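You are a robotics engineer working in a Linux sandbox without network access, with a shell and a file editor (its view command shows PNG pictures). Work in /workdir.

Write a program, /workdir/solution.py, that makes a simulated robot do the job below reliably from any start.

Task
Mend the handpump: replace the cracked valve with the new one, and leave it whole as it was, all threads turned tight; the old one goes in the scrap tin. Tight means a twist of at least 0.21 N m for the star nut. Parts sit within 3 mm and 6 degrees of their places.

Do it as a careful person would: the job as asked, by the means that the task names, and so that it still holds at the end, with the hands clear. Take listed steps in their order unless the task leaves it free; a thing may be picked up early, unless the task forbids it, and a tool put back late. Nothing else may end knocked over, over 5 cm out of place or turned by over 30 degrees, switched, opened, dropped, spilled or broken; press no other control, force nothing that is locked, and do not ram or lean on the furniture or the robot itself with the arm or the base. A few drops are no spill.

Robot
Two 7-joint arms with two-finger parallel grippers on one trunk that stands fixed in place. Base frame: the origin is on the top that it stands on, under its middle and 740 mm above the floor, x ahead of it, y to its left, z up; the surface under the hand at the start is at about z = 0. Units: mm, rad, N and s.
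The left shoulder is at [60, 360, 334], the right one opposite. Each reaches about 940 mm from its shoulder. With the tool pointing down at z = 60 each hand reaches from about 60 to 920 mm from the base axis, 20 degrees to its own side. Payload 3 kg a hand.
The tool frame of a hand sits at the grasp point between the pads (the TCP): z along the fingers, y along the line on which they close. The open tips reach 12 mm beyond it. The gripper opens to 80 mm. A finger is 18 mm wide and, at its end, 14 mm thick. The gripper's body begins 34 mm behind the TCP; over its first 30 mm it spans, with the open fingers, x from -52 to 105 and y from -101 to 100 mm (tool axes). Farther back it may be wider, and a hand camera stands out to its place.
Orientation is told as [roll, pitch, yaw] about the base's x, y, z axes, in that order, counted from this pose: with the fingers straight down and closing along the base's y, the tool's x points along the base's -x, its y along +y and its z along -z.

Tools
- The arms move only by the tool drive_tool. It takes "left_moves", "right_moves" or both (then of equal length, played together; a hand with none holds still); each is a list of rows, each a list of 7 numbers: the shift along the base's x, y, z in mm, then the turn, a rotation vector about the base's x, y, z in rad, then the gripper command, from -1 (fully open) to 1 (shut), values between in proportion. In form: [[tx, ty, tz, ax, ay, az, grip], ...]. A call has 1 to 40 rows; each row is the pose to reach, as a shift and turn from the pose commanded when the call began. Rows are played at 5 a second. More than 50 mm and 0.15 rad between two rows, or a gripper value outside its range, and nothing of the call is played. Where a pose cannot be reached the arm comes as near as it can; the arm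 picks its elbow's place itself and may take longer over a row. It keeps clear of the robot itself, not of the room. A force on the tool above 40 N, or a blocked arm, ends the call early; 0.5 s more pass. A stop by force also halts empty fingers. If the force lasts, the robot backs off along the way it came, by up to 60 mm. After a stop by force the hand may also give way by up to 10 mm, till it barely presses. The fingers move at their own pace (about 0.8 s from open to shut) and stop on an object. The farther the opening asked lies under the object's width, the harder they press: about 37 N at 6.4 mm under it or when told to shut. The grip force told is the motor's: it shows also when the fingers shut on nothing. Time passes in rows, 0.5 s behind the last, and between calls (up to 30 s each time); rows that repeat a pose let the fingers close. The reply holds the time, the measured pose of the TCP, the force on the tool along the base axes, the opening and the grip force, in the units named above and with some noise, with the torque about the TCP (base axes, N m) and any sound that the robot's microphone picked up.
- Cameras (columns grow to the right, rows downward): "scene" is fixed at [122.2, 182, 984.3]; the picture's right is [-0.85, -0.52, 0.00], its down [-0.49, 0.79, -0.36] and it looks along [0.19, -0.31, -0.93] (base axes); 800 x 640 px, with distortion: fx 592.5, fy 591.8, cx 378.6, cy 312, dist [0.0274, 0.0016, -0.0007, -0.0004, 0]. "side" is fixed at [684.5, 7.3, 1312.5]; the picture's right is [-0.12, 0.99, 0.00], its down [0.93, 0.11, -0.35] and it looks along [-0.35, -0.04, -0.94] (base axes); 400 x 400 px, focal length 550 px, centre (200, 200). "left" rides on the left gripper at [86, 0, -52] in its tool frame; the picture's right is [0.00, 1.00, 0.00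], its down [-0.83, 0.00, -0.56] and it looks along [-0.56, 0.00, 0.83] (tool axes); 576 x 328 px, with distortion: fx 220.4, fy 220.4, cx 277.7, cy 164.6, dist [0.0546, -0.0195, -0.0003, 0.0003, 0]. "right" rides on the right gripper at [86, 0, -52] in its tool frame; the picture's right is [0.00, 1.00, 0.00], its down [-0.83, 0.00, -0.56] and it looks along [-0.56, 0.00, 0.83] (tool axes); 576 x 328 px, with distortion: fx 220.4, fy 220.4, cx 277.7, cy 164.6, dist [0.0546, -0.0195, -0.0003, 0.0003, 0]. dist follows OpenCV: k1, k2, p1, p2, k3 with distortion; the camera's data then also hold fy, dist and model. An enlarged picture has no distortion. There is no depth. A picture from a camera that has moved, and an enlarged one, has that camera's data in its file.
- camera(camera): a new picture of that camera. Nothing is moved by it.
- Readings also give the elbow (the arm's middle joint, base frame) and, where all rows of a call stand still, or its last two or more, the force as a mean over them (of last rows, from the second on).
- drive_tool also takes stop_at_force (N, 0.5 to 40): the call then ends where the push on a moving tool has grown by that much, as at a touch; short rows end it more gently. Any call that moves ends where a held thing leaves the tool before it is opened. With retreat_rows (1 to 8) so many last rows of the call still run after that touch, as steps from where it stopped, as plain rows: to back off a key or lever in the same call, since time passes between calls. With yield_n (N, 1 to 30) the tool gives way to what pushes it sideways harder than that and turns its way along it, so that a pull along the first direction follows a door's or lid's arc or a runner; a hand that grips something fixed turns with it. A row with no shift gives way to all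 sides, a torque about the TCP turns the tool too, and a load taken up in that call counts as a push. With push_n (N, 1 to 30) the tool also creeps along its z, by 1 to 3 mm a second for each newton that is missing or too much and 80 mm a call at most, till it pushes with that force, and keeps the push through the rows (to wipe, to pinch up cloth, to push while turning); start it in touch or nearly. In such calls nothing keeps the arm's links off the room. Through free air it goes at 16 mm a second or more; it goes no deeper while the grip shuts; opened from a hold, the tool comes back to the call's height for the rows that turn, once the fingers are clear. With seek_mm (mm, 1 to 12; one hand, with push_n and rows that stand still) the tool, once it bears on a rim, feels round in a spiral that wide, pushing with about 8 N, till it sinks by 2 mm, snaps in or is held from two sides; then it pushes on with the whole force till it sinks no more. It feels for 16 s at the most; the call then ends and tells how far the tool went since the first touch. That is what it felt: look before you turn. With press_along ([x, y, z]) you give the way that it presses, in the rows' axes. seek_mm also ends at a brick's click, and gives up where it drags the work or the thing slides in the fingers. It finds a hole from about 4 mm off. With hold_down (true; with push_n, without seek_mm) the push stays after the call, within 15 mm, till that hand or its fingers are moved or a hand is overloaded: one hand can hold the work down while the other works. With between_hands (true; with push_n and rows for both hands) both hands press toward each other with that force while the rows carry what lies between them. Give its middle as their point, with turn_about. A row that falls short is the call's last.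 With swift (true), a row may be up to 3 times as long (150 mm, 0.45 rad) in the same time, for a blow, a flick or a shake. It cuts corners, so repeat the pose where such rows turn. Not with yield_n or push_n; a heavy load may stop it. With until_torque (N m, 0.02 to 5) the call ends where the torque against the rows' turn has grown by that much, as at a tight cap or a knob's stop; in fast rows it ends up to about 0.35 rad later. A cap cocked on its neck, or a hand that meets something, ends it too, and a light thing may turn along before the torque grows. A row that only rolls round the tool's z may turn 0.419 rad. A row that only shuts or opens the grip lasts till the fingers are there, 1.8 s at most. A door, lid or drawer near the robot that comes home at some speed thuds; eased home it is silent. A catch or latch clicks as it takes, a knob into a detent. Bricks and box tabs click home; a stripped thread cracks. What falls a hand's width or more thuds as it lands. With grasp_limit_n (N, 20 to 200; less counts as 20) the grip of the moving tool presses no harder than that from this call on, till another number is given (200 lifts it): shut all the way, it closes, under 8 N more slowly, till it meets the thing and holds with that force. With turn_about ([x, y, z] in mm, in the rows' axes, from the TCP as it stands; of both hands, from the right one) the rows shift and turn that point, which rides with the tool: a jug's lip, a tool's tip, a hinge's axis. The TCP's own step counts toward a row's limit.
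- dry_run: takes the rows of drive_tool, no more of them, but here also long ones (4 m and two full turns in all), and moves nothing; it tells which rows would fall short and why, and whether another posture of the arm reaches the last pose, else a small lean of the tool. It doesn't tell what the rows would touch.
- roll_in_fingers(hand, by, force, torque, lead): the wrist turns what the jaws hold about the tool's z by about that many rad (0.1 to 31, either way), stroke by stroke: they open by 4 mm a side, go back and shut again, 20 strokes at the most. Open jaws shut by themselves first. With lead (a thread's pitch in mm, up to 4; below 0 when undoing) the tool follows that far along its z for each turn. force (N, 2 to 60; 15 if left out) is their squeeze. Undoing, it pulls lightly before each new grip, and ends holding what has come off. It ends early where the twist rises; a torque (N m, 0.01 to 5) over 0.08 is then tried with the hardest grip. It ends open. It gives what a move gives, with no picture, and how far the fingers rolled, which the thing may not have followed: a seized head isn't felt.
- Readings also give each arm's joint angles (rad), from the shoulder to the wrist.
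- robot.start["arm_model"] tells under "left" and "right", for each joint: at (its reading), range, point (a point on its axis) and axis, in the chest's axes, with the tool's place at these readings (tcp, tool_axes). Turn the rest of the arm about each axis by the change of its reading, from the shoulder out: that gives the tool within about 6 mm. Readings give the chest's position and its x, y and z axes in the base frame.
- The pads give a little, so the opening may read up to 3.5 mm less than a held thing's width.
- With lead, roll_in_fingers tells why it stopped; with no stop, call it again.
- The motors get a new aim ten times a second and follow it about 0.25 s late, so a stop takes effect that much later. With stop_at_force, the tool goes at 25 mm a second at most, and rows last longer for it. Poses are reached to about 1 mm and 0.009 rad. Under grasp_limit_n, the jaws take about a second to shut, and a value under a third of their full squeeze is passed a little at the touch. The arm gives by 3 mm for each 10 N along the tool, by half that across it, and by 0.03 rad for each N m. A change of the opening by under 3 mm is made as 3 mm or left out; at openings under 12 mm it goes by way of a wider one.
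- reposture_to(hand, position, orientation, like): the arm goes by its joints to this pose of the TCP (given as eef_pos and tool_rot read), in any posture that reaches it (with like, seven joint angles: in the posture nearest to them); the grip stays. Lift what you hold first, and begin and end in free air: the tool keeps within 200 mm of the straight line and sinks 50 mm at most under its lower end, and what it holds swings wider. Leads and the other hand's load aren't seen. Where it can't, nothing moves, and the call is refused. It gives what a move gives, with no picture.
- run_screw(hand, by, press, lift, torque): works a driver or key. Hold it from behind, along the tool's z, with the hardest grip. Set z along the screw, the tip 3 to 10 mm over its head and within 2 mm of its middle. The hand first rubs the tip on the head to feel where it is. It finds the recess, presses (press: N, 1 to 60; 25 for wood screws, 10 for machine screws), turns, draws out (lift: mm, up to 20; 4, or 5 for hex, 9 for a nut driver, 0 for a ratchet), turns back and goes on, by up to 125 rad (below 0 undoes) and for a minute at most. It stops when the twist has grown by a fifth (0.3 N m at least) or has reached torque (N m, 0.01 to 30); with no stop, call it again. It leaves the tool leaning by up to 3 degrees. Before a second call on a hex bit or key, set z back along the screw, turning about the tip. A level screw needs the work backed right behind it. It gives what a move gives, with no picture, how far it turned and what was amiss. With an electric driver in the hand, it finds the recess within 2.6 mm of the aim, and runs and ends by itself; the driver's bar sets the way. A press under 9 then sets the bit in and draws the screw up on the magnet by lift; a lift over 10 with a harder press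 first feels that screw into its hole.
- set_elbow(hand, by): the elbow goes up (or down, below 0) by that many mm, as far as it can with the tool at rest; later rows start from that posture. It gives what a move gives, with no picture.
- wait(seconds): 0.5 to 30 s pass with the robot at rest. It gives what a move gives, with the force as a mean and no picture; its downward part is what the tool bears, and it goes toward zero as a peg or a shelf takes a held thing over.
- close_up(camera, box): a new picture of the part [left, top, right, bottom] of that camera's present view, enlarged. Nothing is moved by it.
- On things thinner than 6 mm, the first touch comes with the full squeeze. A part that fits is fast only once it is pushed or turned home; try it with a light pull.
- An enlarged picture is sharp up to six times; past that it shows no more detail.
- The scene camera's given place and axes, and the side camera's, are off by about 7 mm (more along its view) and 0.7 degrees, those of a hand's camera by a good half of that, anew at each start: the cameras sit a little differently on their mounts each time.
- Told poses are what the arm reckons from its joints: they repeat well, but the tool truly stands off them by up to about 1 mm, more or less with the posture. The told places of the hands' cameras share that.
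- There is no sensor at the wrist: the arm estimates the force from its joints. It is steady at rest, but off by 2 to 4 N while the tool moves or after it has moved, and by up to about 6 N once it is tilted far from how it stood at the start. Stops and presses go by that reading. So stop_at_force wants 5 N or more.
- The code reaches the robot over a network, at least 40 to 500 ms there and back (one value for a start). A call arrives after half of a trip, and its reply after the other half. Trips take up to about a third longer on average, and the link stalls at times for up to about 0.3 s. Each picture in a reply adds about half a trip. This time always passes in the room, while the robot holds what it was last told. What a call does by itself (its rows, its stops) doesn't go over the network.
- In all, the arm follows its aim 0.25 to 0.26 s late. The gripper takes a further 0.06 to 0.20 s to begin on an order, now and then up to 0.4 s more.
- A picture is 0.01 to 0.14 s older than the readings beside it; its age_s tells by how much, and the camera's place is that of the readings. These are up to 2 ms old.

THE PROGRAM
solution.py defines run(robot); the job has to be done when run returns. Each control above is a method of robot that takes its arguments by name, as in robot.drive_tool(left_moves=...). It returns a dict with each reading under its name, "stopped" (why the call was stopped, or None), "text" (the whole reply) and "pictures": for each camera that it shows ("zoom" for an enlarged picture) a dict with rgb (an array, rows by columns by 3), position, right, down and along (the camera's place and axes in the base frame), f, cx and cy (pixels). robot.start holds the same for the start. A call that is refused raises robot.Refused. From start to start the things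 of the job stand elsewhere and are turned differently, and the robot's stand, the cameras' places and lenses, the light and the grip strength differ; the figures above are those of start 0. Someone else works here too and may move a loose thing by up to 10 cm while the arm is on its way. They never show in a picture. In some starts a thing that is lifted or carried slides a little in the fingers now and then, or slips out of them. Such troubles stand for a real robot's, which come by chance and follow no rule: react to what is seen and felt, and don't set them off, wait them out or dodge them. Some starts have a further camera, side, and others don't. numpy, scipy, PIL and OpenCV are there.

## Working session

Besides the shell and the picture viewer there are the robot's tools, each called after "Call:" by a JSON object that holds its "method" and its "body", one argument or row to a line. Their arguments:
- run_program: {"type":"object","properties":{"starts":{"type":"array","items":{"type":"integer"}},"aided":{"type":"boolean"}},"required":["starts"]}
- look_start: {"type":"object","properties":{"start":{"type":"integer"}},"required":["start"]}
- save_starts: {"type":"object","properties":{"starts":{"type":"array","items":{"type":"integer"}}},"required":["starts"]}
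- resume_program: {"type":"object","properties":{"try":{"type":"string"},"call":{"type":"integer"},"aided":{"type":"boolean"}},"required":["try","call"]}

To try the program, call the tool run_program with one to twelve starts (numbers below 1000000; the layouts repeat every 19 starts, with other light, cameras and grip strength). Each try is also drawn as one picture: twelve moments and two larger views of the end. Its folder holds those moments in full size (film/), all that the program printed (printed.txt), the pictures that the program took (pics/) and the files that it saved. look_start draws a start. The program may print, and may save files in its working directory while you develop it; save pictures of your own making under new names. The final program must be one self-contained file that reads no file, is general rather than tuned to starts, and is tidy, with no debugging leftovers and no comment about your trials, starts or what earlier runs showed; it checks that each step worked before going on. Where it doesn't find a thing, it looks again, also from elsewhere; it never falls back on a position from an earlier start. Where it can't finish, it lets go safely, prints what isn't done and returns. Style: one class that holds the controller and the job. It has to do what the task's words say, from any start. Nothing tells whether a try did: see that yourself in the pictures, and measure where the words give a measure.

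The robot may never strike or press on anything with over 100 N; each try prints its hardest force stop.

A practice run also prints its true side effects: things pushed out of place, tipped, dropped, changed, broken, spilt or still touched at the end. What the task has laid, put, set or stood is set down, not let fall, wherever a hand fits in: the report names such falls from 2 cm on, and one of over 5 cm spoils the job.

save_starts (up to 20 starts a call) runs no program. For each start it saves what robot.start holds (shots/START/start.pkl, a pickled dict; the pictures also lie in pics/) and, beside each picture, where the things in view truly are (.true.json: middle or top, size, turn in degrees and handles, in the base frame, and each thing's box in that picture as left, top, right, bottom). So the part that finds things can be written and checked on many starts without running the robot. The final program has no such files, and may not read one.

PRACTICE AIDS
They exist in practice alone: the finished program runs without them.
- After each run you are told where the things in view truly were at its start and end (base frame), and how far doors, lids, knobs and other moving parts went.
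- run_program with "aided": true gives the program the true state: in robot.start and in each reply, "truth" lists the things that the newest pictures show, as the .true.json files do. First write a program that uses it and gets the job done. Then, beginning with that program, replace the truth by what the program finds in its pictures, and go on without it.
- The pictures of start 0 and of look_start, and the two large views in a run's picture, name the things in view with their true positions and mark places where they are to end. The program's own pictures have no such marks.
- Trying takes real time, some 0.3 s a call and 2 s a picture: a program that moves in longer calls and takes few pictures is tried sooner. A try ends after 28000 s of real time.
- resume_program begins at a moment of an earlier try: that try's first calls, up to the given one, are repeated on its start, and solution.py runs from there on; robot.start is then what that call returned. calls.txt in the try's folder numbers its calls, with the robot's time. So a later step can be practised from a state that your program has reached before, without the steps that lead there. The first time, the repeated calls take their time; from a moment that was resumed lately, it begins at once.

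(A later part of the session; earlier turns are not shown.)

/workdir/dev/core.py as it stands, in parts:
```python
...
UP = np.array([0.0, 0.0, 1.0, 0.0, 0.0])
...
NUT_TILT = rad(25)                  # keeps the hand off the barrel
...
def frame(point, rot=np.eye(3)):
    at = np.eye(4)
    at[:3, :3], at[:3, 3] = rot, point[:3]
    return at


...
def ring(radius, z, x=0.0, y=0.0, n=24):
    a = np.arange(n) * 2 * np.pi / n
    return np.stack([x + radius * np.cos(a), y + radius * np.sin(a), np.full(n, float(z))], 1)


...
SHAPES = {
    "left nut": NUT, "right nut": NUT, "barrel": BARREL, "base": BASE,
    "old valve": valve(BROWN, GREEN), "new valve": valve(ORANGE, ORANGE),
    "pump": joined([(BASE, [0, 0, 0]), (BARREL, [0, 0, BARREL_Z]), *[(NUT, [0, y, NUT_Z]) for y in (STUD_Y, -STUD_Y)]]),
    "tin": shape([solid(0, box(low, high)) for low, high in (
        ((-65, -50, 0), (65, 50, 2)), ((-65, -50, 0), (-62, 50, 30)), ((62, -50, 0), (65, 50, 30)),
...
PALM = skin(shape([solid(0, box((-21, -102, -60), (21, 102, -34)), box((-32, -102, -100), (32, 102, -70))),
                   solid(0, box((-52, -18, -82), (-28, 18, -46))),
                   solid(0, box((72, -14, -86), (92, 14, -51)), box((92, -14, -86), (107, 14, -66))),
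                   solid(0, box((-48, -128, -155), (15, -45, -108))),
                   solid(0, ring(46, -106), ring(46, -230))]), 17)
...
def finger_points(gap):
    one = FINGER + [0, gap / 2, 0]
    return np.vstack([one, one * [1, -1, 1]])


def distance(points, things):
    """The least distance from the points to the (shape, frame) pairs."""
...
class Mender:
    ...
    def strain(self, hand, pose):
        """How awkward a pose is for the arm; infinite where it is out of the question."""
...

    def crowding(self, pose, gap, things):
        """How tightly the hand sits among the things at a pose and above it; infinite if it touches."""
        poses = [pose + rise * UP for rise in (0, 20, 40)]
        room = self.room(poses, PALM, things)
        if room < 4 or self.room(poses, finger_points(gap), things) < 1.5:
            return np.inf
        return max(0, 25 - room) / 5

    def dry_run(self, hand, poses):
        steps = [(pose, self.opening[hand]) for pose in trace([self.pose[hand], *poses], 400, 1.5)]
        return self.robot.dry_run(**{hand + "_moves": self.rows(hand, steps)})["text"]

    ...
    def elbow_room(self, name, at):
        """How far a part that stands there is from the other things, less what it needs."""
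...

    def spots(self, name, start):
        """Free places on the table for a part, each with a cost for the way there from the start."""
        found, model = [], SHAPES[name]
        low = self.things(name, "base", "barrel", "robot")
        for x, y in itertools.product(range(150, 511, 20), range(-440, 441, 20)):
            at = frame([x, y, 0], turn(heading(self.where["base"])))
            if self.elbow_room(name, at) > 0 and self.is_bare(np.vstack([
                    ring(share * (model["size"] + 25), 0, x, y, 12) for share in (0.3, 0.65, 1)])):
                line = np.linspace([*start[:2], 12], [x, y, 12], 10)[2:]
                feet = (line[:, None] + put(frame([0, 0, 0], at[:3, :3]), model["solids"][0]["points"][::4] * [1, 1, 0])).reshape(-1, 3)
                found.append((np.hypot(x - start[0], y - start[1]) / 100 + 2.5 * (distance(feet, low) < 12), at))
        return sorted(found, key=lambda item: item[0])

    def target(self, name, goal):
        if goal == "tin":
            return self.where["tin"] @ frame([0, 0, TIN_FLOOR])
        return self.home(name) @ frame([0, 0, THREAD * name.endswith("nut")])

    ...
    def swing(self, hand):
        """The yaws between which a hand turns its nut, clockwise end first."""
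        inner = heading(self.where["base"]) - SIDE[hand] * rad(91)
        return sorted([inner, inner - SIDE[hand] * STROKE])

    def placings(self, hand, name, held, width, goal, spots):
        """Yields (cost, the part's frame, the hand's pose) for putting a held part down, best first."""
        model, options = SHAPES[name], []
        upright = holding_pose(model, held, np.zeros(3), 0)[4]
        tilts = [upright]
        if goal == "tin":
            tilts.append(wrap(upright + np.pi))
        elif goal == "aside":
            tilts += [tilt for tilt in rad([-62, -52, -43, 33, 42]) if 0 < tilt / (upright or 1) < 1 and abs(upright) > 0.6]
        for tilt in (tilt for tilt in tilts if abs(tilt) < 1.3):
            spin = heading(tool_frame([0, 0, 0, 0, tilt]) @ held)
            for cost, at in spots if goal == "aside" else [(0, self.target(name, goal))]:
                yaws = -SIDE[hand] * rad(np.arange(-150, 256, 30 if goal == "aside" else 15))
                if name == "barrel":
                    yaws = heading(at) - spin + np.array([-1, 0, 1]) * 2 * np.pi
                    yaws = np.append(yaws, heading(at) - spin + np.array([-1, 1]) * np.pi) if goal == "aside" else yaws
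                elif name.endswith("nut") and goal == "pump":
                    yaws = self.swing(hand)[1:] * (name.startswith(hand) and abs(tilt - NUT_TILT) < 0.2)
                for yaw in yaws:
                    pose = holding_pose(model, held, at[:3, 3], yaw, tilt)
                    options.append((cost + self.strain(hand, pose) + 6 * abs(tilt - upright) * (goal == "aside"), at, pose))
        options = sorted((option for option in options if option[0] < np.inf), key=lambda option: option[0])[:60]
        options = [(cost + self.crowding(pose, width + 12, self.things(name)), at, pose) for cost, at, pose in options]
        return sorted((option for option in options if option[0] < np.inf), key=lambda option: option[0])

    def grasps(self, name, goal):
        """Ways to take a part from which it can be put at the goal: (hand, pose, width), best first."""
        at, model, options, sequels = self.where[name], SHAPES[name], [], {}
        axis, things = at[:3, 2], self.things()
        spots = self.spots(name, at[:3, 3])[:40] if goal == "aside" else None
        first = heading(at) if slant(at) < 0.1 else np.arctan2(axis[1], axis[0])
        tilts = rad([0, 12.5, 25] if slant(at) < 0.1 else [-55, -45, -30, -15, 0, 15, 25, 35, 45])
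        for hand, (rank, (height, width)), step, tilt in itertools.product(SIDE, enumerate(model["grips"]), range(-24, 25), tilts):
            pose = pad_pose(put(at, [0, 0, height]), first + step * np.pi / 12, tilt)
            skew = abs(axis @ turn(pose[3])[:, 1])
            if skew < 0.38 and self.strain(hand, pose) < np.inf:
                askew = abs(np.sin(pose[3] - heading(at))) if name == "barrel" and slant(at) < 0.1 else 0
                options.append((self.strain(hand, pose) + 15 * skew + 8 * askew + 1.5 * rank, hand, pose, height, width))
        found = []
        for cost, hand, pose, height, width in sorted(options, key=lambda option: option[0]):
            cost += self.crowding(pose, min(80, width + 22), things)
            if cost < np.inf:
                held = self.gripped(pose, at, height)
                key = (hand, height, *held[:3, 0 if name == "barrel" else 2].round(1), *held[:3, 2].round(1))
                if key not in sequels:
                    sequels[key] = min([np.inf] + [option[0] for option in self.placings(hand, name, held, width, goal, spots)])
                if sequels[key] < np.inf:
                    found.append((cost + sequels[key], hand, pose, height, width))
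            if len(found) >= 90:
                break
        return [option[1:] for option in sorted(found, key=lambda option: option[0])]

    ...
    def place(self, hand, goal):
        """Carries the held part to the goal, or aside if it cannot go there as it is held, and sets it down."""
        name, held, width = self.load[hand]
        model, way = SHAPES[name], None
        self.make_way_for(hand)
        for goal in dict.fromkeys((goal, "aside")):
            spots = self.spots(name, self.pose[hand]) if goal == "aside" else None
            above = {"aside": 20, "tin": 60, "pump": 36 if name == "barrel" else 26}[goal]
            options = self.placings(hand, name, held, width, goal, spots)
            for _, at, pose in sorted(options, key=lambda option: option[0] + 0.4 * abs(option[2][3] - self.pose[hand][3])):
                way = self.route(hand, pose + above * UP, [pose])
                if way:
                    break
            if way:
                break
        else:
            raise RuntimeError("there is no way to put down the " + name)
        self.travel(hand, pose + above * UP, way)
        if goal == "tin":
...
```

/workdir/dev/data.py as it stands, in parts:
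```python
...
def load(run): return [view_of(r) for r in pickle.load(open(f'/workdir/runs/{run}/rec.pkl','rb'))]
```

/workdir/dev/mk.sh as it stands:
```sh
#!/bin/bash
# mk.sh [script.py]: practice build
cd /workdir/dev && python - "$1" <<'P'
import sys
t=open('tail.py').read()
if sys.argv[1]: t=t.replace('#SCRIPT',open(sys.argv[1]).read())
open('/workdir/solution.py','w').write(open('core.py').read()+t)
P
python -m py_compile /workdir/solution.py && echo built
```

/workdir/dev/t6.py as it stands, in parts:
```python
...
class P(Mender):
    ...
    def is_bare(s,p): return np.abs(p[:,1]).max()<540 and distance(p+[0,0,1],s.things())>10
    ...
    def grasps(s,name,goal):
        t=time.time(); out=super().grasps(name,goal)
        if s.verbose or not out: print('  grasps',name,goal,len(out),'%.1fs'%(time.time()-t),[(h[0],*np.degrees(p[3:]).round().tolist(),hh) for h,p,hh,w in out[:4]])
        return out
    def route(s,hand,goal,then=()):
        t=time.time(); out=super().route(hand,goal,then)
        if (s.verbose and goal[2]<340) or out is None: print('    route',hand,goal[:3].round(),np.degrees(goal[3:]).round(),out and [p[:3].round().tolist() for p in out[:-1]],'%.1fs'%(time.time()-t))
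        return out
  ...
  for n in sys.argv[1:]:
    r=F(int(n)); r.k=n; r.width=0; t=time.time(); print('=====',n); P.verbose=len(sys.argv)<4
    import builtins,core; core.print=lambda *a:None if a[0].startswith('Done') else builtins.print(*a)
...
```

```bash
cd /workdir/dev && python - <<'E'
s=open('core.py').read()
def rep(a,b,n=1):
    global s
    assert s.count(a)>=1,a
    s=s.replace(a,b)
a=s.index('    def crowding('); b=s.index('    def dry_run(')
s=s[:a]+'''    def crowding(self, pose, gap, name, itself=()):
        """How tightly the hand sits among the things round a part, at a pose and above; infinite if it touches."""
        poses, things = [pose + rise * UP for rise in (0, 20, 40)], self.things(name)
        room = self.room(poses, PALM, things)
        if min(room, self.room(poses, PALM, itself)) < 4 or self.room(poses, finger_points(gap), things + list(itself)) < 1.5:
            return np.inf
        return max(0, 25 - room) / 5

'''+s[b:]
rep('''self.crowding(pose, width + 12, self.things(name))''','''self.crowding(pose, width + 12, name)''')
rep('''self.crowding(pose, min(80, width + 22), things)''','''self.crowding(pose, min(80, width + 22), name, [(model, at)])''')
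rep('''        axis, things = at[:3, 2], self.things()
''','''        axis = at[:3, 2]
''')
rep('''        low = self.things(name, "base", "barrel", "robot")
''','''        low, tall = self.things(name, "base", "barrel", "robot"), [(SHAPES[k], self.where[k]) for k in self.where if k in ("base", "barrel") and k != name]
''')
rep('''                found.append((np.hypot(x - start[0], y - start[1]) / 100 + 2.5 * (distance(feet, low) < 12), at))''',
'''                crossing = 2.5 * (distance(feet, low) < 12) + 6 * (name != "barrel" and distance(line + [0, 0, 80], tall) < 20)
                found.append((np.hypot(x - start[0], y - start[1]) / 100 + crossing, at))''')
rep('''    def placings(self, hand, name, held, width, goal, spots):
        """Yields (cost, the part's frame, the hand's pose) for putting a held part down, best first."""''',
'''    def placings(self, hand, name, held, width, start, goal, spots):
        """Ways to put down a part that is held at the start pose: (cost, its frame, the hand's pose), best first."""''')
rep('''                    yaws = self.swing(hand)[1:] * (name.startswith(hand) and abs(tilt - NUT_TILT) < 0.2)''',
'''                    yaws = self.swing(hand)[1:] if name.startswith(hand) and abs(tilt - NUT_TILT) < 0.2 else []''')
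rep('''                    options.append((cost + self.strain(hand, pose) + 6 * abs(tilt - upright) * (goal == "aside"), at, pose))''',
'''                    effort = self.strain(hand, pose) + (1 if name == "barrel" else 0.4) * abs(yaw - start[3])
                    options.append((cost + effort + 6 * abs(tilt - upright) * (goal == "aside"), at, pose))''')
rep('''                key = (hand, height, ''','''                key = (hand, height, round(pose[3]), ''')
rep('''self.placings(hand, name, held, width, goal, spots)])''','''self.placings(hand, name, held, width, pose, goal, spots)])''')
rep('''            options = self.placings(hand, name, held, width, goal, spots)
            for _, at, pose in sorted(options, key=lambda option: option[0] + 0.4 * abs(option[2][3] - self.pose[hand][3])):
''','''            for _, at, pose in self.placings(hand, name, held, width, self.pose[hand], goal, spots):
''')
open('core.py','w').write(s)
s=open('t6.py').read()
rep("print('    route',hand,goal[:3].round(),np.degrees(goal[3:]).round(),out and [p[:3].round().tolist() for p in out[:-1]],'%.1fs'%(time.time()-t))","print(hand[0],(s.load.get(hand) or ['-'])[0][:5],*goal[:3].round().astype(int),'|',*np.degrees(goal[3:]).round().astype(int),'z',out and max(int(p[2]) for p in out),len(out or []),end='; ')")
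rep("if s.verbose or not out: print('  grasps'","if not out or time.time()-t>6: print('\\n  grasps'")
rep("P.verbose=len(sys.argv)<4","")
rep("(s.verbose and goal[2]<340)","(s.verbose and goal[2]<340 and then)")
open('t6.py','w').write(s)
E
(python t6.py 0 1 2 3 4 5 6 7 8 9 > /tmp/p1 2>&1 &  python t6.py 10 11 12 13 14 15 16 17 18 > /tmp/p2 2>&1; wait); cat /tmp/p1 /tmp/p2 | cut -c1-700
```

```text
===== 0
r right 450 -282 37 | 90 25 z 36 1; l left  371 102 37 | -120 25 z 110 3; 
  grasps barrel aside 90 9.1s [('r', 0.0, 0.0, 106), ('r', 180.0, 0.0, 106), ('l', 0.0, 0.0, 106), ('r', 15.0, 0.0, 106)]
r - 378 -50 236 | 0 0 z 235 1; r barre 490 -420 132 | 0 0 z 203 3; l - 378 -50 180 | -90 0 z 180 1; l old v 314 -205 84 | -90 0 z 108 4; r - 228 130 130 | 120 0 z 130 1; r new v 378 -50 96 | 120 0 z 96 4; r - 490 -420 182 | 0 0 z 181 1; r barre 378 -50 202 | 0 0 z 201 3; r - 450 -282 127 | 89 25 z 260 3; r right 380 -124 115 | 136 25 z 114 1; l - 371 102 127 | -119 25 z 126 1; l left  378 24 115 | -91 25 z 114 3; cpu 16 robot 457
===== 1
r right 388 -80 37 | 0 25 z 110 4; l left  511 262 37 | -120 25 z 300 3; 
  grasps barrel aside 90 7.0s [('r', 180.0, 0.0, 106), ('l', 0.0, 0.0, 106), ('r', 180.0, 12.0, 106), ('l', -180.0, 0.0, 106)]
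r - 278 50 236 | 180 0 z 235 1; r barre 390 340 132 | 180 0 z 203 3; l - 278 50 180 | -105 0 z 180 1; l old v 251 -158 84 | -105 0 z 130 3; r - 275 189 130 | 60 0 z 130 1; r new v 278 50 96 | 60 0 z 130 3; r - 390 340 182 | 180 0 z 181 1; r barre 278 50 202 | 180 0 z 201 3; r - 388 -80 127 | -1 25 z 260 3; r right 280 -24 115 | 136 25 z 114 4; l - 510 262 127 | -89 25 z 126 1; l left  278 124 115 | -91 25 z 114 4; cpu 14 robot 474
===== 2
r right 431 -182 37 | 120 25 z 180 4; l left  312 201 37 | -150 25 z 110 3; 
  grasps barrel aside 90 8.2s [('r', 180.0, 0.0, 106), ('r', 0.0, 0.0, 106), ('r', 180.0, 12.0, 106), ('r', 180.0, 0.0, 122)]
r - 279 50 236 | 180 0 z 235 1; r barre 270 340 132 | 180 0 z 203 3; l - 279 50 180 | -105 0 z 180 1; l old v 250 -150 84 | -120 0 z 130 3; r - 43 206 130 | 90 12 z 345 4; r new v 279 49 96 | 105 12 z 130 3; r - 270 340 182 | 180 0 z 181 1; r barre 279 50 202 | 180 0 z 201 3; r - 431 -182 127 | 104 25 z 260 4; r right 281 -24 115 | 136 25 z 114 4; l - 312 201 127 | -164 25 z 126 1; l left  279 124 115 | -91 25 z 114 3; cpu 15 robot 468
===== 3
r right 192 0 37 | 180 25 z 180 4; l left  411 262 37 | -120 25 z 110 3; 
  grasps barrel aside 90 6.6s [('r', 180.0, 0.0, 106), ('r', 180.0, 12.0, 106), ('l', 0.0, 0.0, 106), ('r', 180.0, 0.0, 122)]
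r - 378 100 236 | 180 0 z 235 1; r barre 290 340 132 | 180 0 z 203 3; l - 378 100 180 | -90 0 z 180 1; l old v 373 -108 84 | -90 0 z 108 4; r - 209 155 130 | 120 0 z 130 1; r new v 378 100 96 | 120 0 z 96 3; r - 290 340 182 | 180 0 z 181 1; r barre 378 100 202 | 180 0 z 201 3; r - 192 0 127 | 179 25 z 126 1; r right 380 26 115 | 136 25 z 180 3; l - 411 262 127 | -119 25 z 126 1; l left  378 174 115 | -91 25 z 114 3; cpu 14 robot 459
===== 4
r right 511 -102 37 | 120 25 z 110 4; l left  391 202 37 | -120 25 z 110 3; 
  grasps barrel aside 90 7.3s [('l', -180.0, 0.0, 106), ('l', -180.0, 12.0, 106), ('r', 0.0, 0.0, 106), ('l', -180.0, 0.0, 122)]
l - 378 50 236 | -180 0 z 235 3; l barre 150 -100 132 | -180 0 z 203 3; l - 378 50 180 | -90 0 z 180 1; l old v 348 -165 84 | -90 0 z 130 3; r - 154 250 129 | 150 25 z 129 1; r new v 379 48 95 | 120 25 z 95 1; l - 150 -100 182 | -180 0 z 181 1; l barre 378 50 202 | -180 0 z 201 3; r - 511 -102 127 | 119 25 z 126 1; r right 380 -24 115 | 136 25 z 114 4; l - 392 202 127 | -134 25 z 126 1; l left  378 124 115 | -91 25 z 114 3; cpu 14 robot 461
===== 5
r right 172 159 37 | 150 25 z 240 3; l left  391 162 37 | -120 25 z 110 3; 
  grasps barrel aside 90 7.8s [('l', 0.0, 0.0, 106), ('r', 180.0, 0.0, 106), ('l', -180.0, 0.0, 106), ('l', -15.0, 0.0, 106)]
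l - 328 0 236 | 0 0 z 235 3; l barre 470 240 132 | 0 0 z 203 3; l - 328 0 180 | -75 0 z 180 1; l old v 379 -169 84 | -30 0 z 130 3; r - 284 216 130 | 135 0 z 130 1; r new v 328 0 96 | 135 0 z 130 3; l - 470 240 182 | 0 0 z 181 1; l barre 328 0 202 | 0 0 z 201 3; r - 172 159 127 | 149 25 z 345 3; r right 330 -74 115 | 136 25 z 240 3; l - 391 162 127 | -119 25 z 126 1; l left  328 74 115 | -91 25 z 114 3; cpu 15 robot 468
===== 6
r right 430 -402 37 | 90 25 z 110 4; l left  391 162 37 | -120 25 z 110 4; 
  grasps barrel aside 90 8.3s [('r', 180.0, 0.0, 106), ('r', 180.0, 12.0, 106), ('r', 180.0, 0.0, 122), ('r', 165.0, 0.0, 106)]
r - 278 0 236 | 180 0 z 235 1; r barre 330 300 132 | 180 0 z 203 3; l - 278 0 180 | -105 0 z 180 1; l old v 268 -186 84 | -120 0 z 130 3; r - 195 169 130 | 105 0 z 130 1; r new v 278 0 96 | 105 0 z 130 3; r - 330 300 182 | 180 0 z 181 1; r barre 278 0 202 | 180 0 z 201 3; r - 430 -402 127 | 89 25 z 260 3; r right 280 -74 115 | 136 25 z 114 4; l - 391 162 127 | -119 25 z 126 1; l left  278 74 115 | -91 25 z 114 4; cpu 15 robot 464
===== 7
r right 391 -262 37 | 120 25 z 110 3; l left  371 102 37 | -120 25 z 110 3; 
  grasps barrel aside 90 7.8s [('r', 180.0, 0.0, 106), ('r', 180.0, 12.0, 106), ('r', 165.0, 0.0, 106), ('r', 0.0, 0.0, 106)]
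r - 378 -50 236 | 180 0 z 235 1; r barre 230 80 132 | 180 0 z 203 3; l - 378 -50 180 | -90 0 z 180 1; l old v 276 -214 84 | -90 0 z 108 4; r - 387 225 130 | 105 0 z 130 1; r new v 378 -50 96 | 105 0 z 130 3; r - 230 80 182 | 180 0 z 181 1; r barre 378 -50 202 | 180 0 z 201 3; r - 392 -262 127 | 134 25 z 260 3; r right 380 -124 115 | 136 25 z 114 1; l - 371 102 127 | -119 25 z 126 1; l left  378 24 115 | -91 25 z 114 3; cpu 14 robot 455
===== 8
r right 511 -142 37 | 120 25 z 110 4; l left  371 262 37 | -120 25 z 110 3; 
  grasps barrel aside 90 8.6s [('r', 0.0, 0.0, 106), ('r', 180.0, 0.0, 106), ('l', -180.0, 0.0, 106), ('r', 180.0, 12.0, 106)]
r - 329 100 236 | 0 0 z 235 1; r barre 470 -280 132 | 0 0 z 203 3; r - 329 100 180 | 105 0 z 180 1; r old v 302 -85 84 | 105 0 z 130 3; r - 247 265 130 | 165 0 z 130 1; r new v 329 100 96 | 165 0 z 96 4; r - 470 -280 182 | 0 0 z 181 1; r barre 329 100 202 | 0 0 z 201 3; r - 510 -142 127 | 89 25 z 260 3; r right 331 26 115 | 136 25 z 114 4; l - 372 262 127 | -134 25 z 126 1; l left  329 174 115 | -91 25 z 114 3; cpu 15 robot 456
===== 9
r right 490 -262 37 | 90 25 z 110 4; l left  450 262 37 | -90 25 z 110 3; 
  grasps barrel aside 90 6.9s [('r', 180.0, 0.0, 106), ('r', 180.0, 12.0, 106), ('r', 180.0, 0.0, 122), ('r', 165.0, 0.0, 106)]
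r - 378 0 236 | 180 0 z 235 1; r barre 190 80 132 | 180 0 z 203 3; l - 378 0 180 | -90 0 z 180 1; l old v 316 -182 84 | -90 0 z 108 4; r - 336 233 130 | 105 0 z 130 1; r new v 378 0 96 | 105 0 z 130 3; r - 190 80 182 | 180 0 z 181 1; r barre 378 0 202 | 180 0 z 201 3; r - 490 -262 127 | 89 25 z 260 3; r right 380 -74 115 | 136 25 z 114 4; l - 450 262 127 | -89 25 z 126 1; l left  378 74 115 | -91 25 z 114 3; cpu 13 robot 462
===== 10
r right 431 -202 37 | 120 25 z 110 4; l left  410 442 37 | -90 25 z 110 4; r - 278 50 236 | 0 0 z 235 1; r barre 510 -280 132 | 0 0 z 203 4; l - 278 50 180 | -105 0 z 180 1; l old v 281 -228 84 | -105 0 z 130 3; r - 233 226 130 | 150 0 z 130 1; r new v 278 50 96 | 150 0 z 130 3; r - 510 -280 182 | 0 0 z 181 4; r barre 278 50 202 | 0 0 z 201 4; r - 431 -202 127 | 119 25 z 260 3; r right 280 -24 115 | 136 25 z 114 4; l - 410 442 127 | -89 25 z 126 1; l left  278 124 115 | -91 25 z 114 4; cpu 12 robot 470
===== 11
r right 450 -262 37 | 90 25 z 110 4; l left  391 222 37 | -120 25 z 110 3; 
  grasps barrel aside 90 6.5s [('l', 0.0, 0.0, 106), ('l', -15.0, 0.0, 106), ('l', 0.0, 0.0, 122), ('r', 180.0, 0.0, 106)]
l - 379 50 236 | 0 0 z 235 3; l barre 470 340 132 | 0 0 z 203 3; l - 379 50 180 | -90 0 z 180 1; l old v 291 -135 84 | -90 0 z 108 4; r - 287 167 130 | 105 0 z 130 1; r new v 379 50 96 | 105 0 z 96 4; l - 470 340 182 | 0 0 z 181 1; l barre 379 50 202 | 0 0 z 201 3; r - 450 -262 127 | 89 25 z 126 1; r right 381 -24 115 | 136 25 z 114 4; l - 392 222 127 | -134 25 z 126 1; l left  379 124 115 | -91 25 z 114 3; cpu 14 robot 460
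===== 12
r right 172 59 37 | 150 25 z 180 4; l left  411 242 37 | -120 25 z 110 4; 
  grasps barrel aside 90 8.1s [('r', 180.0, 0.0, 106), ('r', 180.0, 12.0, 106), ('r', 180.0, 0.0, 122), ('r', 165.0, 0.0, 106)]
r - 378 50 236 | 180 0 z 235 1; r barre 270 240 132 | 180 0 z 203 3; l - 378 50 180 | -90 0 z 180 1; l old v 244 -156 84 | -90 0 z 108 4; l - 382 -82 130 | -60 0 z 130 1; l new v 378 50 96 | -60 0 z 96 4; r - 270 240 182 | 180 0 z 181 1; r barre 378 50 202 | 180 0 z 201 3; r - 172 59 127 | 149 25 z 260 3; r right 380 -24 115 | 136 25 z 180 4; l - 411 242 127 | -119 25 z 126 1; l left  378 124 115 | -91 25 z 114 3; cpu 15 robot 461
===== 13
r right 371 -102 37 | 120 25 z 110 3; l left  471 242 37 | -120 25 z 110 3; 
  grasps barrel aside 90 7.2s [('r', 180.0, 0.0, 106), ('r', 180.0, 12.0, 106), ('r', 180.0, 0.0, 122), ('r', 165.0, 0.0, 106)]
r - 379 50 236 | 180 0 z 235 1; r barre 190 120 132 | 180 0 z 203 3; l - 379 50 180 | -90 0 z 180 1; l old v 203 -228 84 | -105 0 z 108 4; r - 357 215 130 | 60 0 z 130 1; r new v 379 50 96 | 60 0 z 130 3; r - 190 120 182 | 180 0 z 181 1; r barre 379 50 202 | 180 0 z 201 3; r - 371 -102 127 | 119 25 z 260 3; r right 381 -24 115 | 136 25 z 114 3; l - 470 242 127 | -89 25 z 126 1; l left  379 124 115 | -91 25 z 114 3; cpu 14 robot 457
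===== 14
r right 152 199 37 | 150 25 z 240 3; l left  311 202 37 | -120 25 z 110 3; 
  grasps barrel aside 90 8.9s [('r', 0.0, 0.0, 106), ('r', 180.0, 0.0, 106), ('l', -180.0, 0.0, 106), ('r', 0.0, 12.0, 106)]
r - 328 50 236 | 0 0 z 235 1; r barre 490 -180 132 | 0 0 z 203 3; l - 328 50 180 | -90 0 z 180 1; l old v 214 -232 84 | -105 0 z 108 4; l - 335 -74 130 | -90 0 z 130 1; l new v 328 50 96 | -90 0 z 130 3; r - 490 -180 182 | 0 0 z 181 1; r barre 328 50 202 | 0 0 z 201 3; r - 152 199 127 | 164 25 z 260 3; r right 330 -24 115 | 136 25 z 240 3; l - 311 202 127 | -119 25 z 126 1; l left  328 124 115 | -91 25 z 114 3; cpu 15 robot 464
===== 15
r right 392 -101 37 | 150 25 z 110 3; l left  172 -39 37 | -150 25 z 180 4; 
  grasps barrel aside 90 8.0s [('r', 180.0, 0.0, 106), ('l', -180.0, 0.0, 106), ('r', 180.0, 12.0, 106), ('r', 180.0, 0.0, 122)]
r - 379 50 236 | 180 0 z 235 1; r barre 190 120 132 | 180 0 z 203 3; r - 379 50 180 | 90 0 z 180 1; r old v 433 -264 84 | 90 0 z 130 3; r - 405 198 130 | 105 0 z 130 1; r new v 379 50 96 | 105 0 z 130 3; r - 190 120 182 | 180 0 z 181 1; r barre 379 50 202 | 180 0 z 201 3; r - 392 -101 127 | 149 25 z 260 3; r right 381 -24 115 | 136 25 z 114 3; l - 172 -39 127 | -149 25 z 345 3; l left  379 124 115 | -91 25 z 180 4; cpu 16 robot 455
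===== 16
r right 172 159 37 | 150 25 z 240 3; l left  152 -60 37 | -180 25 z 240 3; 
  grasps barrel aside 90 8.5s [('r', 0.0, 0.0, 106), ('r', 180.0, 0.0, 106), ('l', -180.0, 0.0, 106), ('r', 15.0, 0.0, 106)]
r - 328 0 236 | 0 0 z 235 1; r barre 490 -280 132 | 0 0 z 203 3; l - 328 0 180 | -105 0 z 180 1; l old v 341 -154 84 | -120 0 z 130 3; r - 359 177 130 | 30 0 z 130 1; r new v 328 0 96 | 30 0 z 130 3; r - 490 -280 182 | 0 0 z 181 1; r barre 328 0 202 | 0 0 z 201 3; r - 172 159 127 | 149 25 z 260 3; r right 330 -74 115 | 136 25 z 240 3; l - 152 -60 127 | -179 25 z 345 3; l left  328 74 115 | -91 25 z 240 3; cpu 16 robot 478
===== 17
r right 392 -41 37 | 150 25 z 110 3; l left  391 322 37 | -120 25 z 110 3; 
  grasps barrel aside 90 9.1s [('r', 180.0, 0.0, 106), ('r', 0.0, 0.0, 106), ('r', 180.0, 12.0, 106), ('r', 180.0, 0.0, 122)]
r - 328 100 236 | 180 0 z 235 1; r barre 270 360 132 | 180 0 z 203 3; l - 328 100 180 | -90 0 z 180 1; l old v 246 -62 84 | -90 0 z 108 4; l - 423 207 130 | -150 0 z 130 1; l new v 328 100 96 | -150 0 z 96 4; r - 270 360 182 | 180 0 z 181 1; r barre 328 100 202 | 180 0 z 201 3; r - 392 -41 127 | 149 25 z 260 3; r right 330 26 115 | 136 25 z 114 3; l - 391 322 127 | -119 25 z 126 1; l left  328 174 115 | -91 25 z 114 3; cpu 16 robot 455
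===== 18
r right 152 -100 37 | 180 25 z 110 4; l left  510 342 37 | -90 25 z 110 4; 
  grasps barrel aside 90 7.4s [('r', 180.0, 0.0, 106), ('r', 0.0, 0.0, 106), ('r', 180.0, 12.0, 106), ('r', 180.0, 0.0, 122)]
r - 278 50 236 | 180 0 z 235 1; r barre 370 340 132 | 180 0 z 203 3; l - 278 50 180 | -105 0 z 180 1; l old v 340 -163 84 | -105 0 z 108 4; r - 268 179 130 | 75 0 z 130 1; r new v 278 50 96 | 75 0 z 130 3; r - 370 340 182 | 180 0 z 181 1; r barre 278 50 202 | 180 0 z 201 3; r - 151 -102 127 | 119 25 z 260 3; r right 280 -24 115 | 136 25 z 114 4; l - 510 342 127 | -89 25 z 126 1; l left  278 124 115 | -91 25 z 114 4; cpu 14 robot 466
```

```bash
cd /workdir/dev && python - <<'E'
s=open('core.py').read()
def rep(a,b,n=1):
    global s
    assert s.count(a)>=1,a
    s=s.replace(a,b)
a=s.index('    def spots('); b=s.index('    def target(')
s=s[:a]+'''    def spots(self, name, start):
        """Free places on the table for a part, the best first: near, in the open, and with nothing on the way."""
        found, model, base = [], SHAPES[name], self.where["base"]
        low, foot = self.things(name, "base", "barrel", "robot"), model["solids"][0]["points"][::4] * [1, 1, 0] @ base[:3, :3].T
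        for x, y in itertools.product(range(150, 511, 20), range(-440, 441, 20)):
            at = frame([x, y, 0], base[:3, :3])
            if self.elbow_room(name, at) > 0 and self.is_bare(np.vstack([
                    ring(share * (model["size"] + 25), 0, x, y, 12) for share in (0.3, 0.65, 1)])):
                line = np.linspace([*start[:2], 12], [x, y, 12], 10)
                apart = np.linalg.norm(line[:, :2] - base[:2, 3], axis=1)
                crossing = 2.5 * (distance((line[2:, None] + foot).reshape(-1, 3), low) < 12) + 6 * (apart.min() < min(apart[0] - 8, 130))
                found.append((np.hypot(x - start[0], y - start[1]) / 100 + max(0, 300 - x) / 60 + crossing, at))
        return sorted(found, key=lambda item: item[0])

'''+s[b:]
open('core.py','w').write(s)
s=open('t6.py').read()
rep("time.time()-t>6","time.time()-t>16")
rep("(s.verbose and goal[2]<340 and then)","(hand in s.load and then and 'valve' not in s.load[hand][0] and abs(goal[0]-s.where['base'][0,3])+abs(goal[1]-s.where['base'][1,3])>80)")
open('t6.py','w').write(s)
E
(python t6.py 0 1 2 3 4 5 6 7 8 9 > /tmp/p1 2>&1 &  python t6.py 10 11 12 13 14 15 16 17 18 > /tmp/p2 2>&1; wait); cat /tmp/p1 /tmp/p2 | paste - - | cut -c6-200; ./mk.sh
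```

```text
 0	r right 450 -282 37 | 90 25 z 36 1; l left  371 102 37 | -120 25 z 110 3; r barre 490 -420 132 | 0 0 z 203 3; cpu 15 robot 457
 1	r right 388 -80 37 | 0 25 z 110 4; l left  511 262 37 | -120 25 z 300 3; r barre 390 340 132 | 180 0 z 203 3; cpu 13 robot 474
 2	r right 431 -182 37 | 120 25 z 180 4; l left  312 201 37 | -150 25 z 110 3; r barre 350 340 132 | 180 0 z 203 3; cpu 13 robot 468
 3	r right 252 -61 37 | 150 25 z 110 3; l left  411 262 37 | -120 25 z 110 3; r barre 290 340 132 | 180 0 z 203 3; cpu 12 robot 456
 4	r right 511 -102 37 | 120 25 z 110 4; l left  391 202 37 | -120 25 z 110 3; r barre 510 -280 132 | 0 0 z 203 3; cpu 13 robot 462
 5	r right 450 -382 37 | 90 25 z 110 4; l left  391 162 37 | -120 25 z 110 3; l barre 470 240 132 | 0 0 z 203 3; cpu 14 robot 459
 6	r right 430 -402 37 | 90 25 z 110 4; l left  391 162 37 | -120 25 z 110 4; r barre 330 300 132 | 180 0 z 203 3; cpu 15 robot 464
 7	r right 391 -262 37 | 120 25 z 110 3; l left  371 102 37 | -120 25 z 110 3; r barre 230 80 132 | 180 0 z 203 3; cpu 13 robot 455
 8	r right 511 -142 37 | 120 25 z 110 4; l left  371 262 37 | -120 25 z 110 3; r barre 470 -280 132 | 0 0 z 203 3; cpu 15 robot 456
 9	r right 490 -262 37 | 90 25 z 110 4; l left  450 262 37 | -90 25 z 110 3; r barre 190 80 132 | 180 0 z 203 3; cpu 13 robot 462
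 10	r right 431 -202 37 | 120 25 z 110 4; l left  410 442 37 | -90 25 z 110 4; r barre 510 -280 132 | 0 0 z 203 4; cpu 12 robot 470
 11	r right 450 -262 37 | 90 25 z 110 4; l left  391 222 37 | -120 25 z 110 3; l barre 470 340 132 | 0 0 z 203 3; cpu 13 robot 460
 12	r right 411 -202 37 | 120 25 z 36 1; l left  411 242 37 | -120 25 z 110 4; r barre 270 240 132 | 180 0 z 203 3; cpu 15 robot 455
 13	r right 371 -102 37 | 120 25 z 110 3; l left  471 242 37 | -120 25 z 110 3; r barre 190 120 132 | 180 0 z 203 3; cpu 13 robot 457
 14	r right 431 -142 37 | 120 25 z 110 3; l left  311 202 37 | -120 25 z 110 3; r barre 510 -220 132 | 0 0 z 203 3; cpu 14 robot 451
 15	r right 392 -101 37 | 150 25 z 110 3; l left  490 282 37 | -90 25 z 110 3; l barre 270 -140 132 | -180 0 z 203 3; cpu 16 robot 457
 16	r right 471 -202 37 | 120 25 z 110 3; l left  450 362 37 | -90 25 z 110 4; r barre 510 -340 132 | 0 0 z 203 3; cpu 14 robot 461
 17	r right 392 -41 37 | 150 25 z 110 3; l left  391 322 37 | -120 25 z 110 3; r barre 270 360 132 | 180 0 z 203 3; cpu 15 robot 455
 18	r right 411 -282 37 | 120 25 z 110 3; l left  510 342 37 | -90 25 z 110 4; r barre 370 340 132 | 180 0 z 203 3; cpu 12 robot 463
built
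```

Call:
{"method": "run_program", "body": {
  "starts": [0,2,11,9],
  "aided": true
}}

```text
start 0: the program ran to its end; ended at 639 s after 263 calls; force stops 0; side effects: none; picture: runs/016_start0/film.png
truly, at the start (base frame, mm): new valve middle [228.0, 130.0, 11.0], turned -91.0 degrees; pump barrel middle [358.0, -50.0, 122.0], turned -90.0 degrees; star nut middle [378.0, 22.0, 72.0], turned -90.0 degrees; star nut middle [378.0, -122.0, 72.0], turned -90.0 degrees; cracked valve middle [378.0, -50.0, 61.0], turned -90.0 degrees; pump scrap top [314.0, -205.0, 4.0], turned 117.0 degrees; leaflet middle [615.0, 0.0, 133.0], turned -90.0 degrees; scrap tin middle [314.0, -205.0, 15.0], turned 117.0 degrees
truly, at the end (base frame, mm): new valve middle [228.0, 130.0, 11.0], turned -91.0 degrees; pump barrel middle [358.0, -50.0, 122.0], turned -90.0 degrees; star nut middle [369.0, 101.0, 8.0], turned -86.0 degrees; star nut middle [450.0, -278.0, 8.0], turned -89.0 degrees; cracked valve middle [378.0, -50.0, 61.0], turned -90.0 degrees; pump scrap top [314.0, -205.0, 4.0], turned 117.0 degrees; clay pot middle [678.0, -610.0, 43.0], turned -90.0 degrees; twine spool middle [698.0, 490.0, 36.0], turned -90.0 degrees

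start 2: the program ran to its end; ended at 848 s after 341 calls; force stops 0; side effects: none; picture: runs/016_start2/film.png
truly, at the start (base frame, mm): new valve middle [43.0, 207.0, 11.0], turned -123.0 degrees; pump barrel middle [259.0, 50.0, 122.0], turned -90.0 degrees; star nut middle [278.0, 122.0, 72.0], turned -90.0 degrees; star nut middle [278.0, -22.0, 72.0], turned -90.0 degrees; pump scrap top [250.0, -150.0, 4.0], turned 158.0 degrees; leaflet middle [527.0, 95.0, 133.0], turned -100.0 degrees; scrap tin middle [250.0, -150.0, 15.0], turned 158.0 degrees; clay pot middle [578.0, -510.0, 43.0], turned -90.0 degrees
truly, at the end (base frame, mm): new valve middle [43.0, 207.0, 11.0], turned -123.0 degrees; pump barrel middle [259.0, 50.0, 122.0], turned -90.0 degrees; star nut middle [329.0, 199.0, 8.0], turned -113.0 degrees; star nut middle [452.0, -181.0, 8.0], turned -57.0 degrees; pump scrap top [250.0, -150.0, 4.0], turned 158.0 degrees; clay pot middle [578.0, -510.0, 43.0], turned -90.0 degrees; twine spool middle [598.0, 590.0, 36.0], turned -90.0 degrees

start 11: the program ran to its end; ended at 661 s after 259 calls; force stops 0; side effects: none; picture: runs/016_start11/film.png
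truly, at the start (base frame, mm): new valve middle [287.0, 167.0, 11.0], turned -10.0 degrees; pump barrel middle [359.0, 50.0, 122.0], turned -90.0 degrees; star nut middle [378.0, 122.0, 72.0], turned -90.0 degrees; star nut middle [378.0, -22.0, 72.0], turned -90.0 degrees; cracked valve middle [378.0, 50.0, 61.0], turned -90.0 degrees; pump scrap top [291.0, -135.0, 4.0], turned -77.0 degrees; leaflet middle [600.0, -6.0, 133.0], turned -95.0 degrees; scrap tin middle [291.0, -135.0, 15.0], turned -77.0 degrees; clay pot middle [678.0, -510.0, 43.0], turned -90.0 degrees
truly, at the end (base frame, mm): new valve middle [287.0, 167.0, 11.0], turned -10.0 degrees; pump barrel middle [359.0, 50.0, 122.0], turned -90.0 degrees; star nut middle [412.0, 200.0, 8.0], turned -82.0 degrees; star nut middle [453.0, -261.0, 8.0], turned -90.0 degrees; cracked valve middle [378.0, 50.0, 61.0], turned -90.0 degrees; pump scrap top [291.0, -135.0, 4.0], turned -77.0 degrees; clay pot middle [678.0, -510.0, 43.0], turned -90.0 degrees; twine spool middle [698.0, 590.0, 36.0], turned -90.0 degrees

start 9: the program ran to its end; ended at 844 s after 312 calls; force stops 0; side effects: none; picture: runs/016_start9/film.png
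truly, at the start (base frame, mm): new valve middle [336.0, 233.0, 11.0], turned 161.0 degrees; pump barrel middle [358.0, 0.0, 122.0], turned -90.0 degrees; star nut middle [378.0, 72.0, 72.0], turned -90.0 degrees; star nut middle [378.0, -72.0, 72.0], turned -90.0 degrees; pump scrap top [316.0, -182.0, 4.0], turned -99.0 degrees; leaflet middle [587.0, 10.0, 133.0], turned -96.0 degrees; clay pot middle [678.0, -560.0, 43.0], turned -90.0 degrees
truly, at the end (base frame, mm): new valve middle [336.0, 233.0, 11.0], turned 161.0 degrees; pump barrel middle [358.0, 0.0, 122.0], turned -90.0 degrees; star nut middle [451.0, 260.0, 8.0], turned -57.0 degrees; star nut middle [490.0, -261.0, 8.0], turned -129.0 degrees; pump scrap top [316.0, -182.0, 4.0], turned -99.0 degrees; clay pot middle [678.0, -560.0, 43.0], turned -90.0 degrees; twine spool middle [698.0, 540.0, 36.0], turned -90.0 degrees
```

```bash
cd /workdir && cat > dev/lg.sh <<'E'
#!/bin/bash
grep -v '^$' /workdir/runs/$1/printed.txt | sed -e 's/np.float64//g' -e 's/  */ /g' -e 's/\.0\([],]\)/\1/g' -e 's/, /,/g' | cut -c1-${2:-180}
E
chmod +x dev/lg.sh; dev/lg.sh 016_start0 | sed -n '14,75p'
```

```text
#19 t8 travel left [440. 500. 345.] [-60. 0.] via []
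#22 t23 travel right [ 380. -123. 241.] [68. 0.] via []
#26 t26 calibrate right [ 2. 5. -3.1] [ 0.08 -0.1 -0.12] shift [0. 0. 0.] [379.6,-50.5,0.3] h-0.2 s0.0 err [1.1,-0.4,-0.2] true yaw -90.0 tilt 0
#27 t26 travel right [ 380. -123. 241.] [142. 0.] via []
#31 t29 calibrate right [ 2. 5.1 -3.2] [ 0.14 -0.09 -0.16] shift [ 0. 0. -0.3] [379.5,-50.7,0.2] h-0.2 s0.0 err [1,-0.7,-0.3] true yaw -90.0 tilt 0
#32 t29 travel right [ 380. -123. 126.] [114. 25.] via []
#36 t32 calibrate right [ 2.1 5.1 -3.1] [ 0.17 -0.15 -0.08] shift [ 0. 0. -0.5] [379.7,-50.7,-0.3] h-0.3 s0.0 err [1.2,-0.6,-0.8] true yaw -90.0 tilt 0
#36 t32 travel right [ 380. -125. 121.] [114. 25.] via []
#43 t41 is_fast True 30.4
#46 t53 is_fast True 30.4
#49 t65 is_fast True 30.4
#52 t78 is_fast True 30.4
#55 t90 is_fast True 30.4
#58 t103 is_fast True 30.4
#61 t116 is_fast True 30.4
#64 t129 is_fast True 30.4
#67 t141 is_fast True 30.4
#70 t154 is_fast True 30.4
#73 t166 is_fast True 30.4
#76 t178 is_fast True 30.4
#79 t186 is_fast True 30.4
#82 t191 is_fast True 29.9
#84 t196 is_fast False 30.4
Done: undoing the right nut.
#87 t198 travel right [ 450. -282. 37.] [90. 25.] via []
#89 t200 load right nut [449.8,-280.2,18.8] h-46.8 s0.5 moved [-0.2 0.1 -0.5] share 0.98 err [0.8,-1.2,-0.2] true yaw -89.0 tilt 0
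 #92 t205 right stop: stopped in row 8 (right hand): the force on the tool changed by as much as was asked; the commanded pose now lies on the row's line,as far along as the tool g
#92 t205 touch_down high -0.2 [1.2,-0.7,1.3]
#97 t210 confirm right nut True [450.7,-278.5,0] h-46.2 s0.0 share 0.95 err [0.7,-0.5,0] true yaw -89.0 tilt 0
Done: laying the right nut aside.
#98 t210 travel right [ 440. -500. 345.] [60. 0.] via []
#101 t214 travel left [381. 23. 241.] [-68. 0.] via []
#105 t218 calibrate left [-0.1 -1.4 -5.8] [-0.02 -0.08 -0.27] shift [0. 0. 0.] [377.1,-50.4,-0.8] h-0.0 s0.0 err [-1.4,-0.3,-1.3] true yaw -90.0 tilt 0
#106 t218 travel left [381. 23. 241.] [-142. 0.] via []
#110 t222 calibrate left [-0.1 -1.3 -5.9] [ 0.05 -0.1 -0.24] shift [ 2.9 -0.4 0.8] [379.8,-50.5,-0.2] h-0.0 s0.0 err [1.3,-0.5,-0.7] true yaw -90.0 tilt 0
#111 t222 travel left [381. 23. 126.] [-114. 25.] via []
#115 t225 calibrate left [-0. -1.3 -5.9] [ 0.05 -0.12 -0.23] shift [ 3.1 -0.6 1. ] [379.9,-50.7,-0.1] h-0.0 s0.0 err [1.4,-0.7,-0.6] true yaw -90.0 tilt 0
#115 t225 travel left [381. 23. 121.] [-114. 25.] via []
#122 t235 is_fast True 29.7
#125 t247 is_fast True 29.9
#128 t260 is_fast True 30.1
#131 t272 is_fast True 30.2
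#134 t284 is_fast True 30.4
#137 t297 is_fast True 30.4
#140 t309 is_fast True 30.2
#143 t323 is_fast True 30.1
#146 t335 is_fast True 29.9
#149 t348 is_fast True 29.7
#152 t361 is_fast True 29.7
#155 t373 is_fast True 29.7
#158 t381 is_fast True 29.9
#160 t385 is_fast False 30.4
Done: undoing the left nut.
#163 t387 travel left [371. 102. 37.] [-120. 25.] via [[381,41,111],[371,102,111]]
#165 t390 load left nut [369.4,99.7,20.1] h-29.0 s0.4 moved [-0.2 -0.4 0.1] share 0.64 err [1.4,-1.3,0.1] true yaw -86.0 tilt 0
 #168 t394 left stop: stopped in row 6 (left hand): the force on the tool changed by as much as was asked; the commanded pose now lies on the row's line,as far along as the tool go
#168 t394 touch_down high 0.1 [-0.4,-0.3,-0.8]
#173 t399 confirm left nut True [370.4,99.7,0] h-29.0 s0.0 share 0.88 err [1.4,-1.3,0] true yaw -86.0 tilt 0
Done: laying the left nut aside.
 cpu 9.7
#174 t399 travel left [380. -51. 236.] [-0. 0.] via [[371,102,236],[380,-51,236]]
#177 t415 confirm barrel False [379.7,-50.7,54] h-0.3 s0.0 share 0.72 err [1.2,-0.6,-0.5] true yaw -90.0 tilt 0
```

```bash
cd /workdir && dev/lg.sh 016_start0 | sed -n '76,200p' | grep -v travel | cut -c1-150 | head -24;  for r in 2 9 11; do dev/lg.sh 016_start$r | grep -v -e travel -e is_fast -e calibrate -e 'stop:' | sed -n '9,30p' | cut -c1-140| grep -e confirm -e load -e Trouble -e touch; dev/lg.sh 016_start$r | grep -c is_fast; done
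```

```text
#180 t416 rough barrel ['[378.3,-19.8,42.3] h7.7 s0.4','[349.4,164,42.9] h-3.5 s87.6']
 cpu 8.5
#182 t416 exact barrel 2 [378.8,-28.7,42.9] h-1.3 s0.0 share 0.34 err [0.3,21.8,-11.6] true yaw -90.0 tilt 0
 cpu 3.5
#184 t416 exact barrel 4 [370.6,63.9,0] h-0.1 s0.0 share 0.25 err [-7.9,113.9,-54.5] true yaw -90.0 tilt 0
 cpu 5.3
#190 t439 rough barrel ['[377.2,-52.5,50.8] h-3.7 s1.5','[376.6,-55.5,49.5] h-9.1 s5.2']
 cpu 13.4
#192 t439 exact barrel 6 [379.9,-50.2,54] h-0.1 s0.0 share 0.76 err [1.4,-0.2,-0.5] true yaw -90.0 tilt 0
 cpu 15.7
#198 t475 confirm barrel False [379.9,-50.2,54] h-0.1 s0.0 share 0.71 err [1.4,-0.2,-0.5] true yaw -90.0 tilt 0
#201 t476 rough barrel ['[378.7,-22.5,48.2] h10.2 s1.0','[350.1,157.9,43.9] h-24.8 s83.4']
 cpu 8.2
#203 t476 exact barrel 2 [379.7,-43.8,51.7] h1.5 s0.0 share 0.44 err [1.2,5.7,-2.8] true yaw -90.0 tilt 0
 cpu 13.2
#207 t500 confirm barrel False [379.7,-43.8,51.7] h1.5 s0.0 share 0.64 err [1.2,5.7,-2.8] true yaw -90.0 tilt 0
#210 t501 rough barrel ['[379.8,-43.7,50.5] h-5.5 s1.8','[330.6,132.3,86.2] h84.8 s109.0']
 cpu 8.9
#212 t501 exact barrel 2 [379.9,-50.2,54] h-0.1 s0.0 share 0.75 err [1.4,-0.2,-0.5] true yaw -90.0 tilt 0
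 cpu 12.9
#216 t525 confirm barrel False [379.9,-50.2,54] h-0.1 s0.0 share 0.72 err [1.4,-0.2,-0.5] true yaw -90.0 tilt 0
#219 t526 rough barrel ['[379.4,-46.1,51.4] h-3.1 s1.2','[357.2,139.3,55.1] h29.8 s92.4']
 cpu 8.1
#221 t526 exact barrel 2 [379.8,-50.3,53.9] h-0.1 s0.0 share 0.75 err [1.3,-0.3,-0.6] true yaw -90.0 tilt 0
#89 t208 load right nut [449.3,-180.5,19] h-16.0 s0.1 moved [-0.3 -0.2 -0.8] share 0.98 err [-1.7,1.5,0] true yaw -56.0 tilt 0
#92 t213 touch_down high 0.5 [-2.1,1,0.6]
#97 t217 confirm right nut True [451.7,-180,0] h-16.4 s0.0 share 0.92 err [-0.3,1,0] true yaw -57.0 tilt 0
#165 t403 load left nut [331.5,199.2,19.7] h-58.8 s6.6 moved [ 1.3 -0.4 -0.7] share 0.71 err [-0.3,-0.3,-0.3] true yaw -113.0 tilt 0
#168 t408 touch_down high 0.2 [0.4,-0.9,-0.5]
#173 t412 confirm left nut True [329,200.6,0] h-59.1 s0.0 share 0.82 err [-0,1.6,0] true yaw -113.0 tilt 0
#179 t429 confirm barrel False [277.6,51,54] h-0.0 s0.0 share 0.79 err [-1.9,1.1,-0.5] true yaw -90.0 tilt 0
#198 t482 confirm barrel False [277.7,51.2,54] h-0.6 s0.0 share 0.83 err [-1.8,1.5,-0.5] true yaw -90.0 tilt 0
29
#86 t225 load right nut [489.4,-258.3,19.2] h-46.5 s0.6 moved [-0.3 0.6 -0.4] share 0.96 err [0.4,-0.4,0.2] true yaw -129.0 tilt 1
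#89 t231 touch_down high -0.6 [0.3,-2.2,1]
#94 t237 confirm right nut True [491.2,-260.8,0] h-46.4 s0.0 share 0.90 err [1.2,0.2,0] true yaw -129.0 tilt 0
#163 t440 load left nut [448.5,259.5,23.4] h1.0 s0.3 moved [-0.6 -0.3 2.3] share 0.91 err [-0.5,-0.5,1.4] true yaw -58.0 tilt 0
#166 t446 touch_down high 2.6 [0.5,0.6,-0.8]
#171 t451 confirm left nut True [451.4,260.1,0] h4.0 s0.0 share 0.76 err [0.4,0.1,0] true yaw -57.0 tilt 0
#177 t468 confirm barrel False [378.8,-0.4,54] h0.1 s0.0 share 0.85 err [0.3,-0.4,-0.5] true yaw -90.0 tilt 0
#194 t519 confirm barrel False [378.9,-1.6,54.2] h-0.5 s0.0 share 0.83 err [0.4,-1.4,-0.3] true yaw -90.0 tilt 0
28
#89 t222 load right nut [447.7,-259.7,19.8] h-46.1 s0.5 moved [-1.1 0.2 0.1] share 0.97 err [-2.2,0.4,-0.2] true yaw -90.0 tilt 0
#92 t227 touch_down high 0.5 [0.1,0.2,1.6]
#97 t233 confirm right nut True [451.7,-259.7,0] h-46.1 s0.0 share 0.95 err [-1.3,1.3,0] true yaw -90.0 tilt 0
#165 t425 load left nut [409.4,199.8,19.4] h-28.7 s0.1 moved [-0.2 -0.1 -0. ] share 0.89 err [-1.6,0.8,-0.6] true yaw -81.0 tilt 0
#168 t431 touch_down high -0.2 [0.6,-0.4,-0.1]
#173 t436 confirm left nut True [410.7,200.1,0] h-29.2 s0.0 share 0.87 err [-1.3,0.1,0] true yaw -82.0 tilt 0
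#177 t451 confirm barrel False [376.6,50.2,54] h-0.2 s0.0 share 0.82 err [-2.9,0.2,-0.5] true yaw -90.0 tilt 0
#186 t474 confirm barrel False [376.5,50.4,54.4] h-0.3 s0.0 share 0.83 err [-3,0.6,-0.1] true yaw -90.0 tilt 0
29
```

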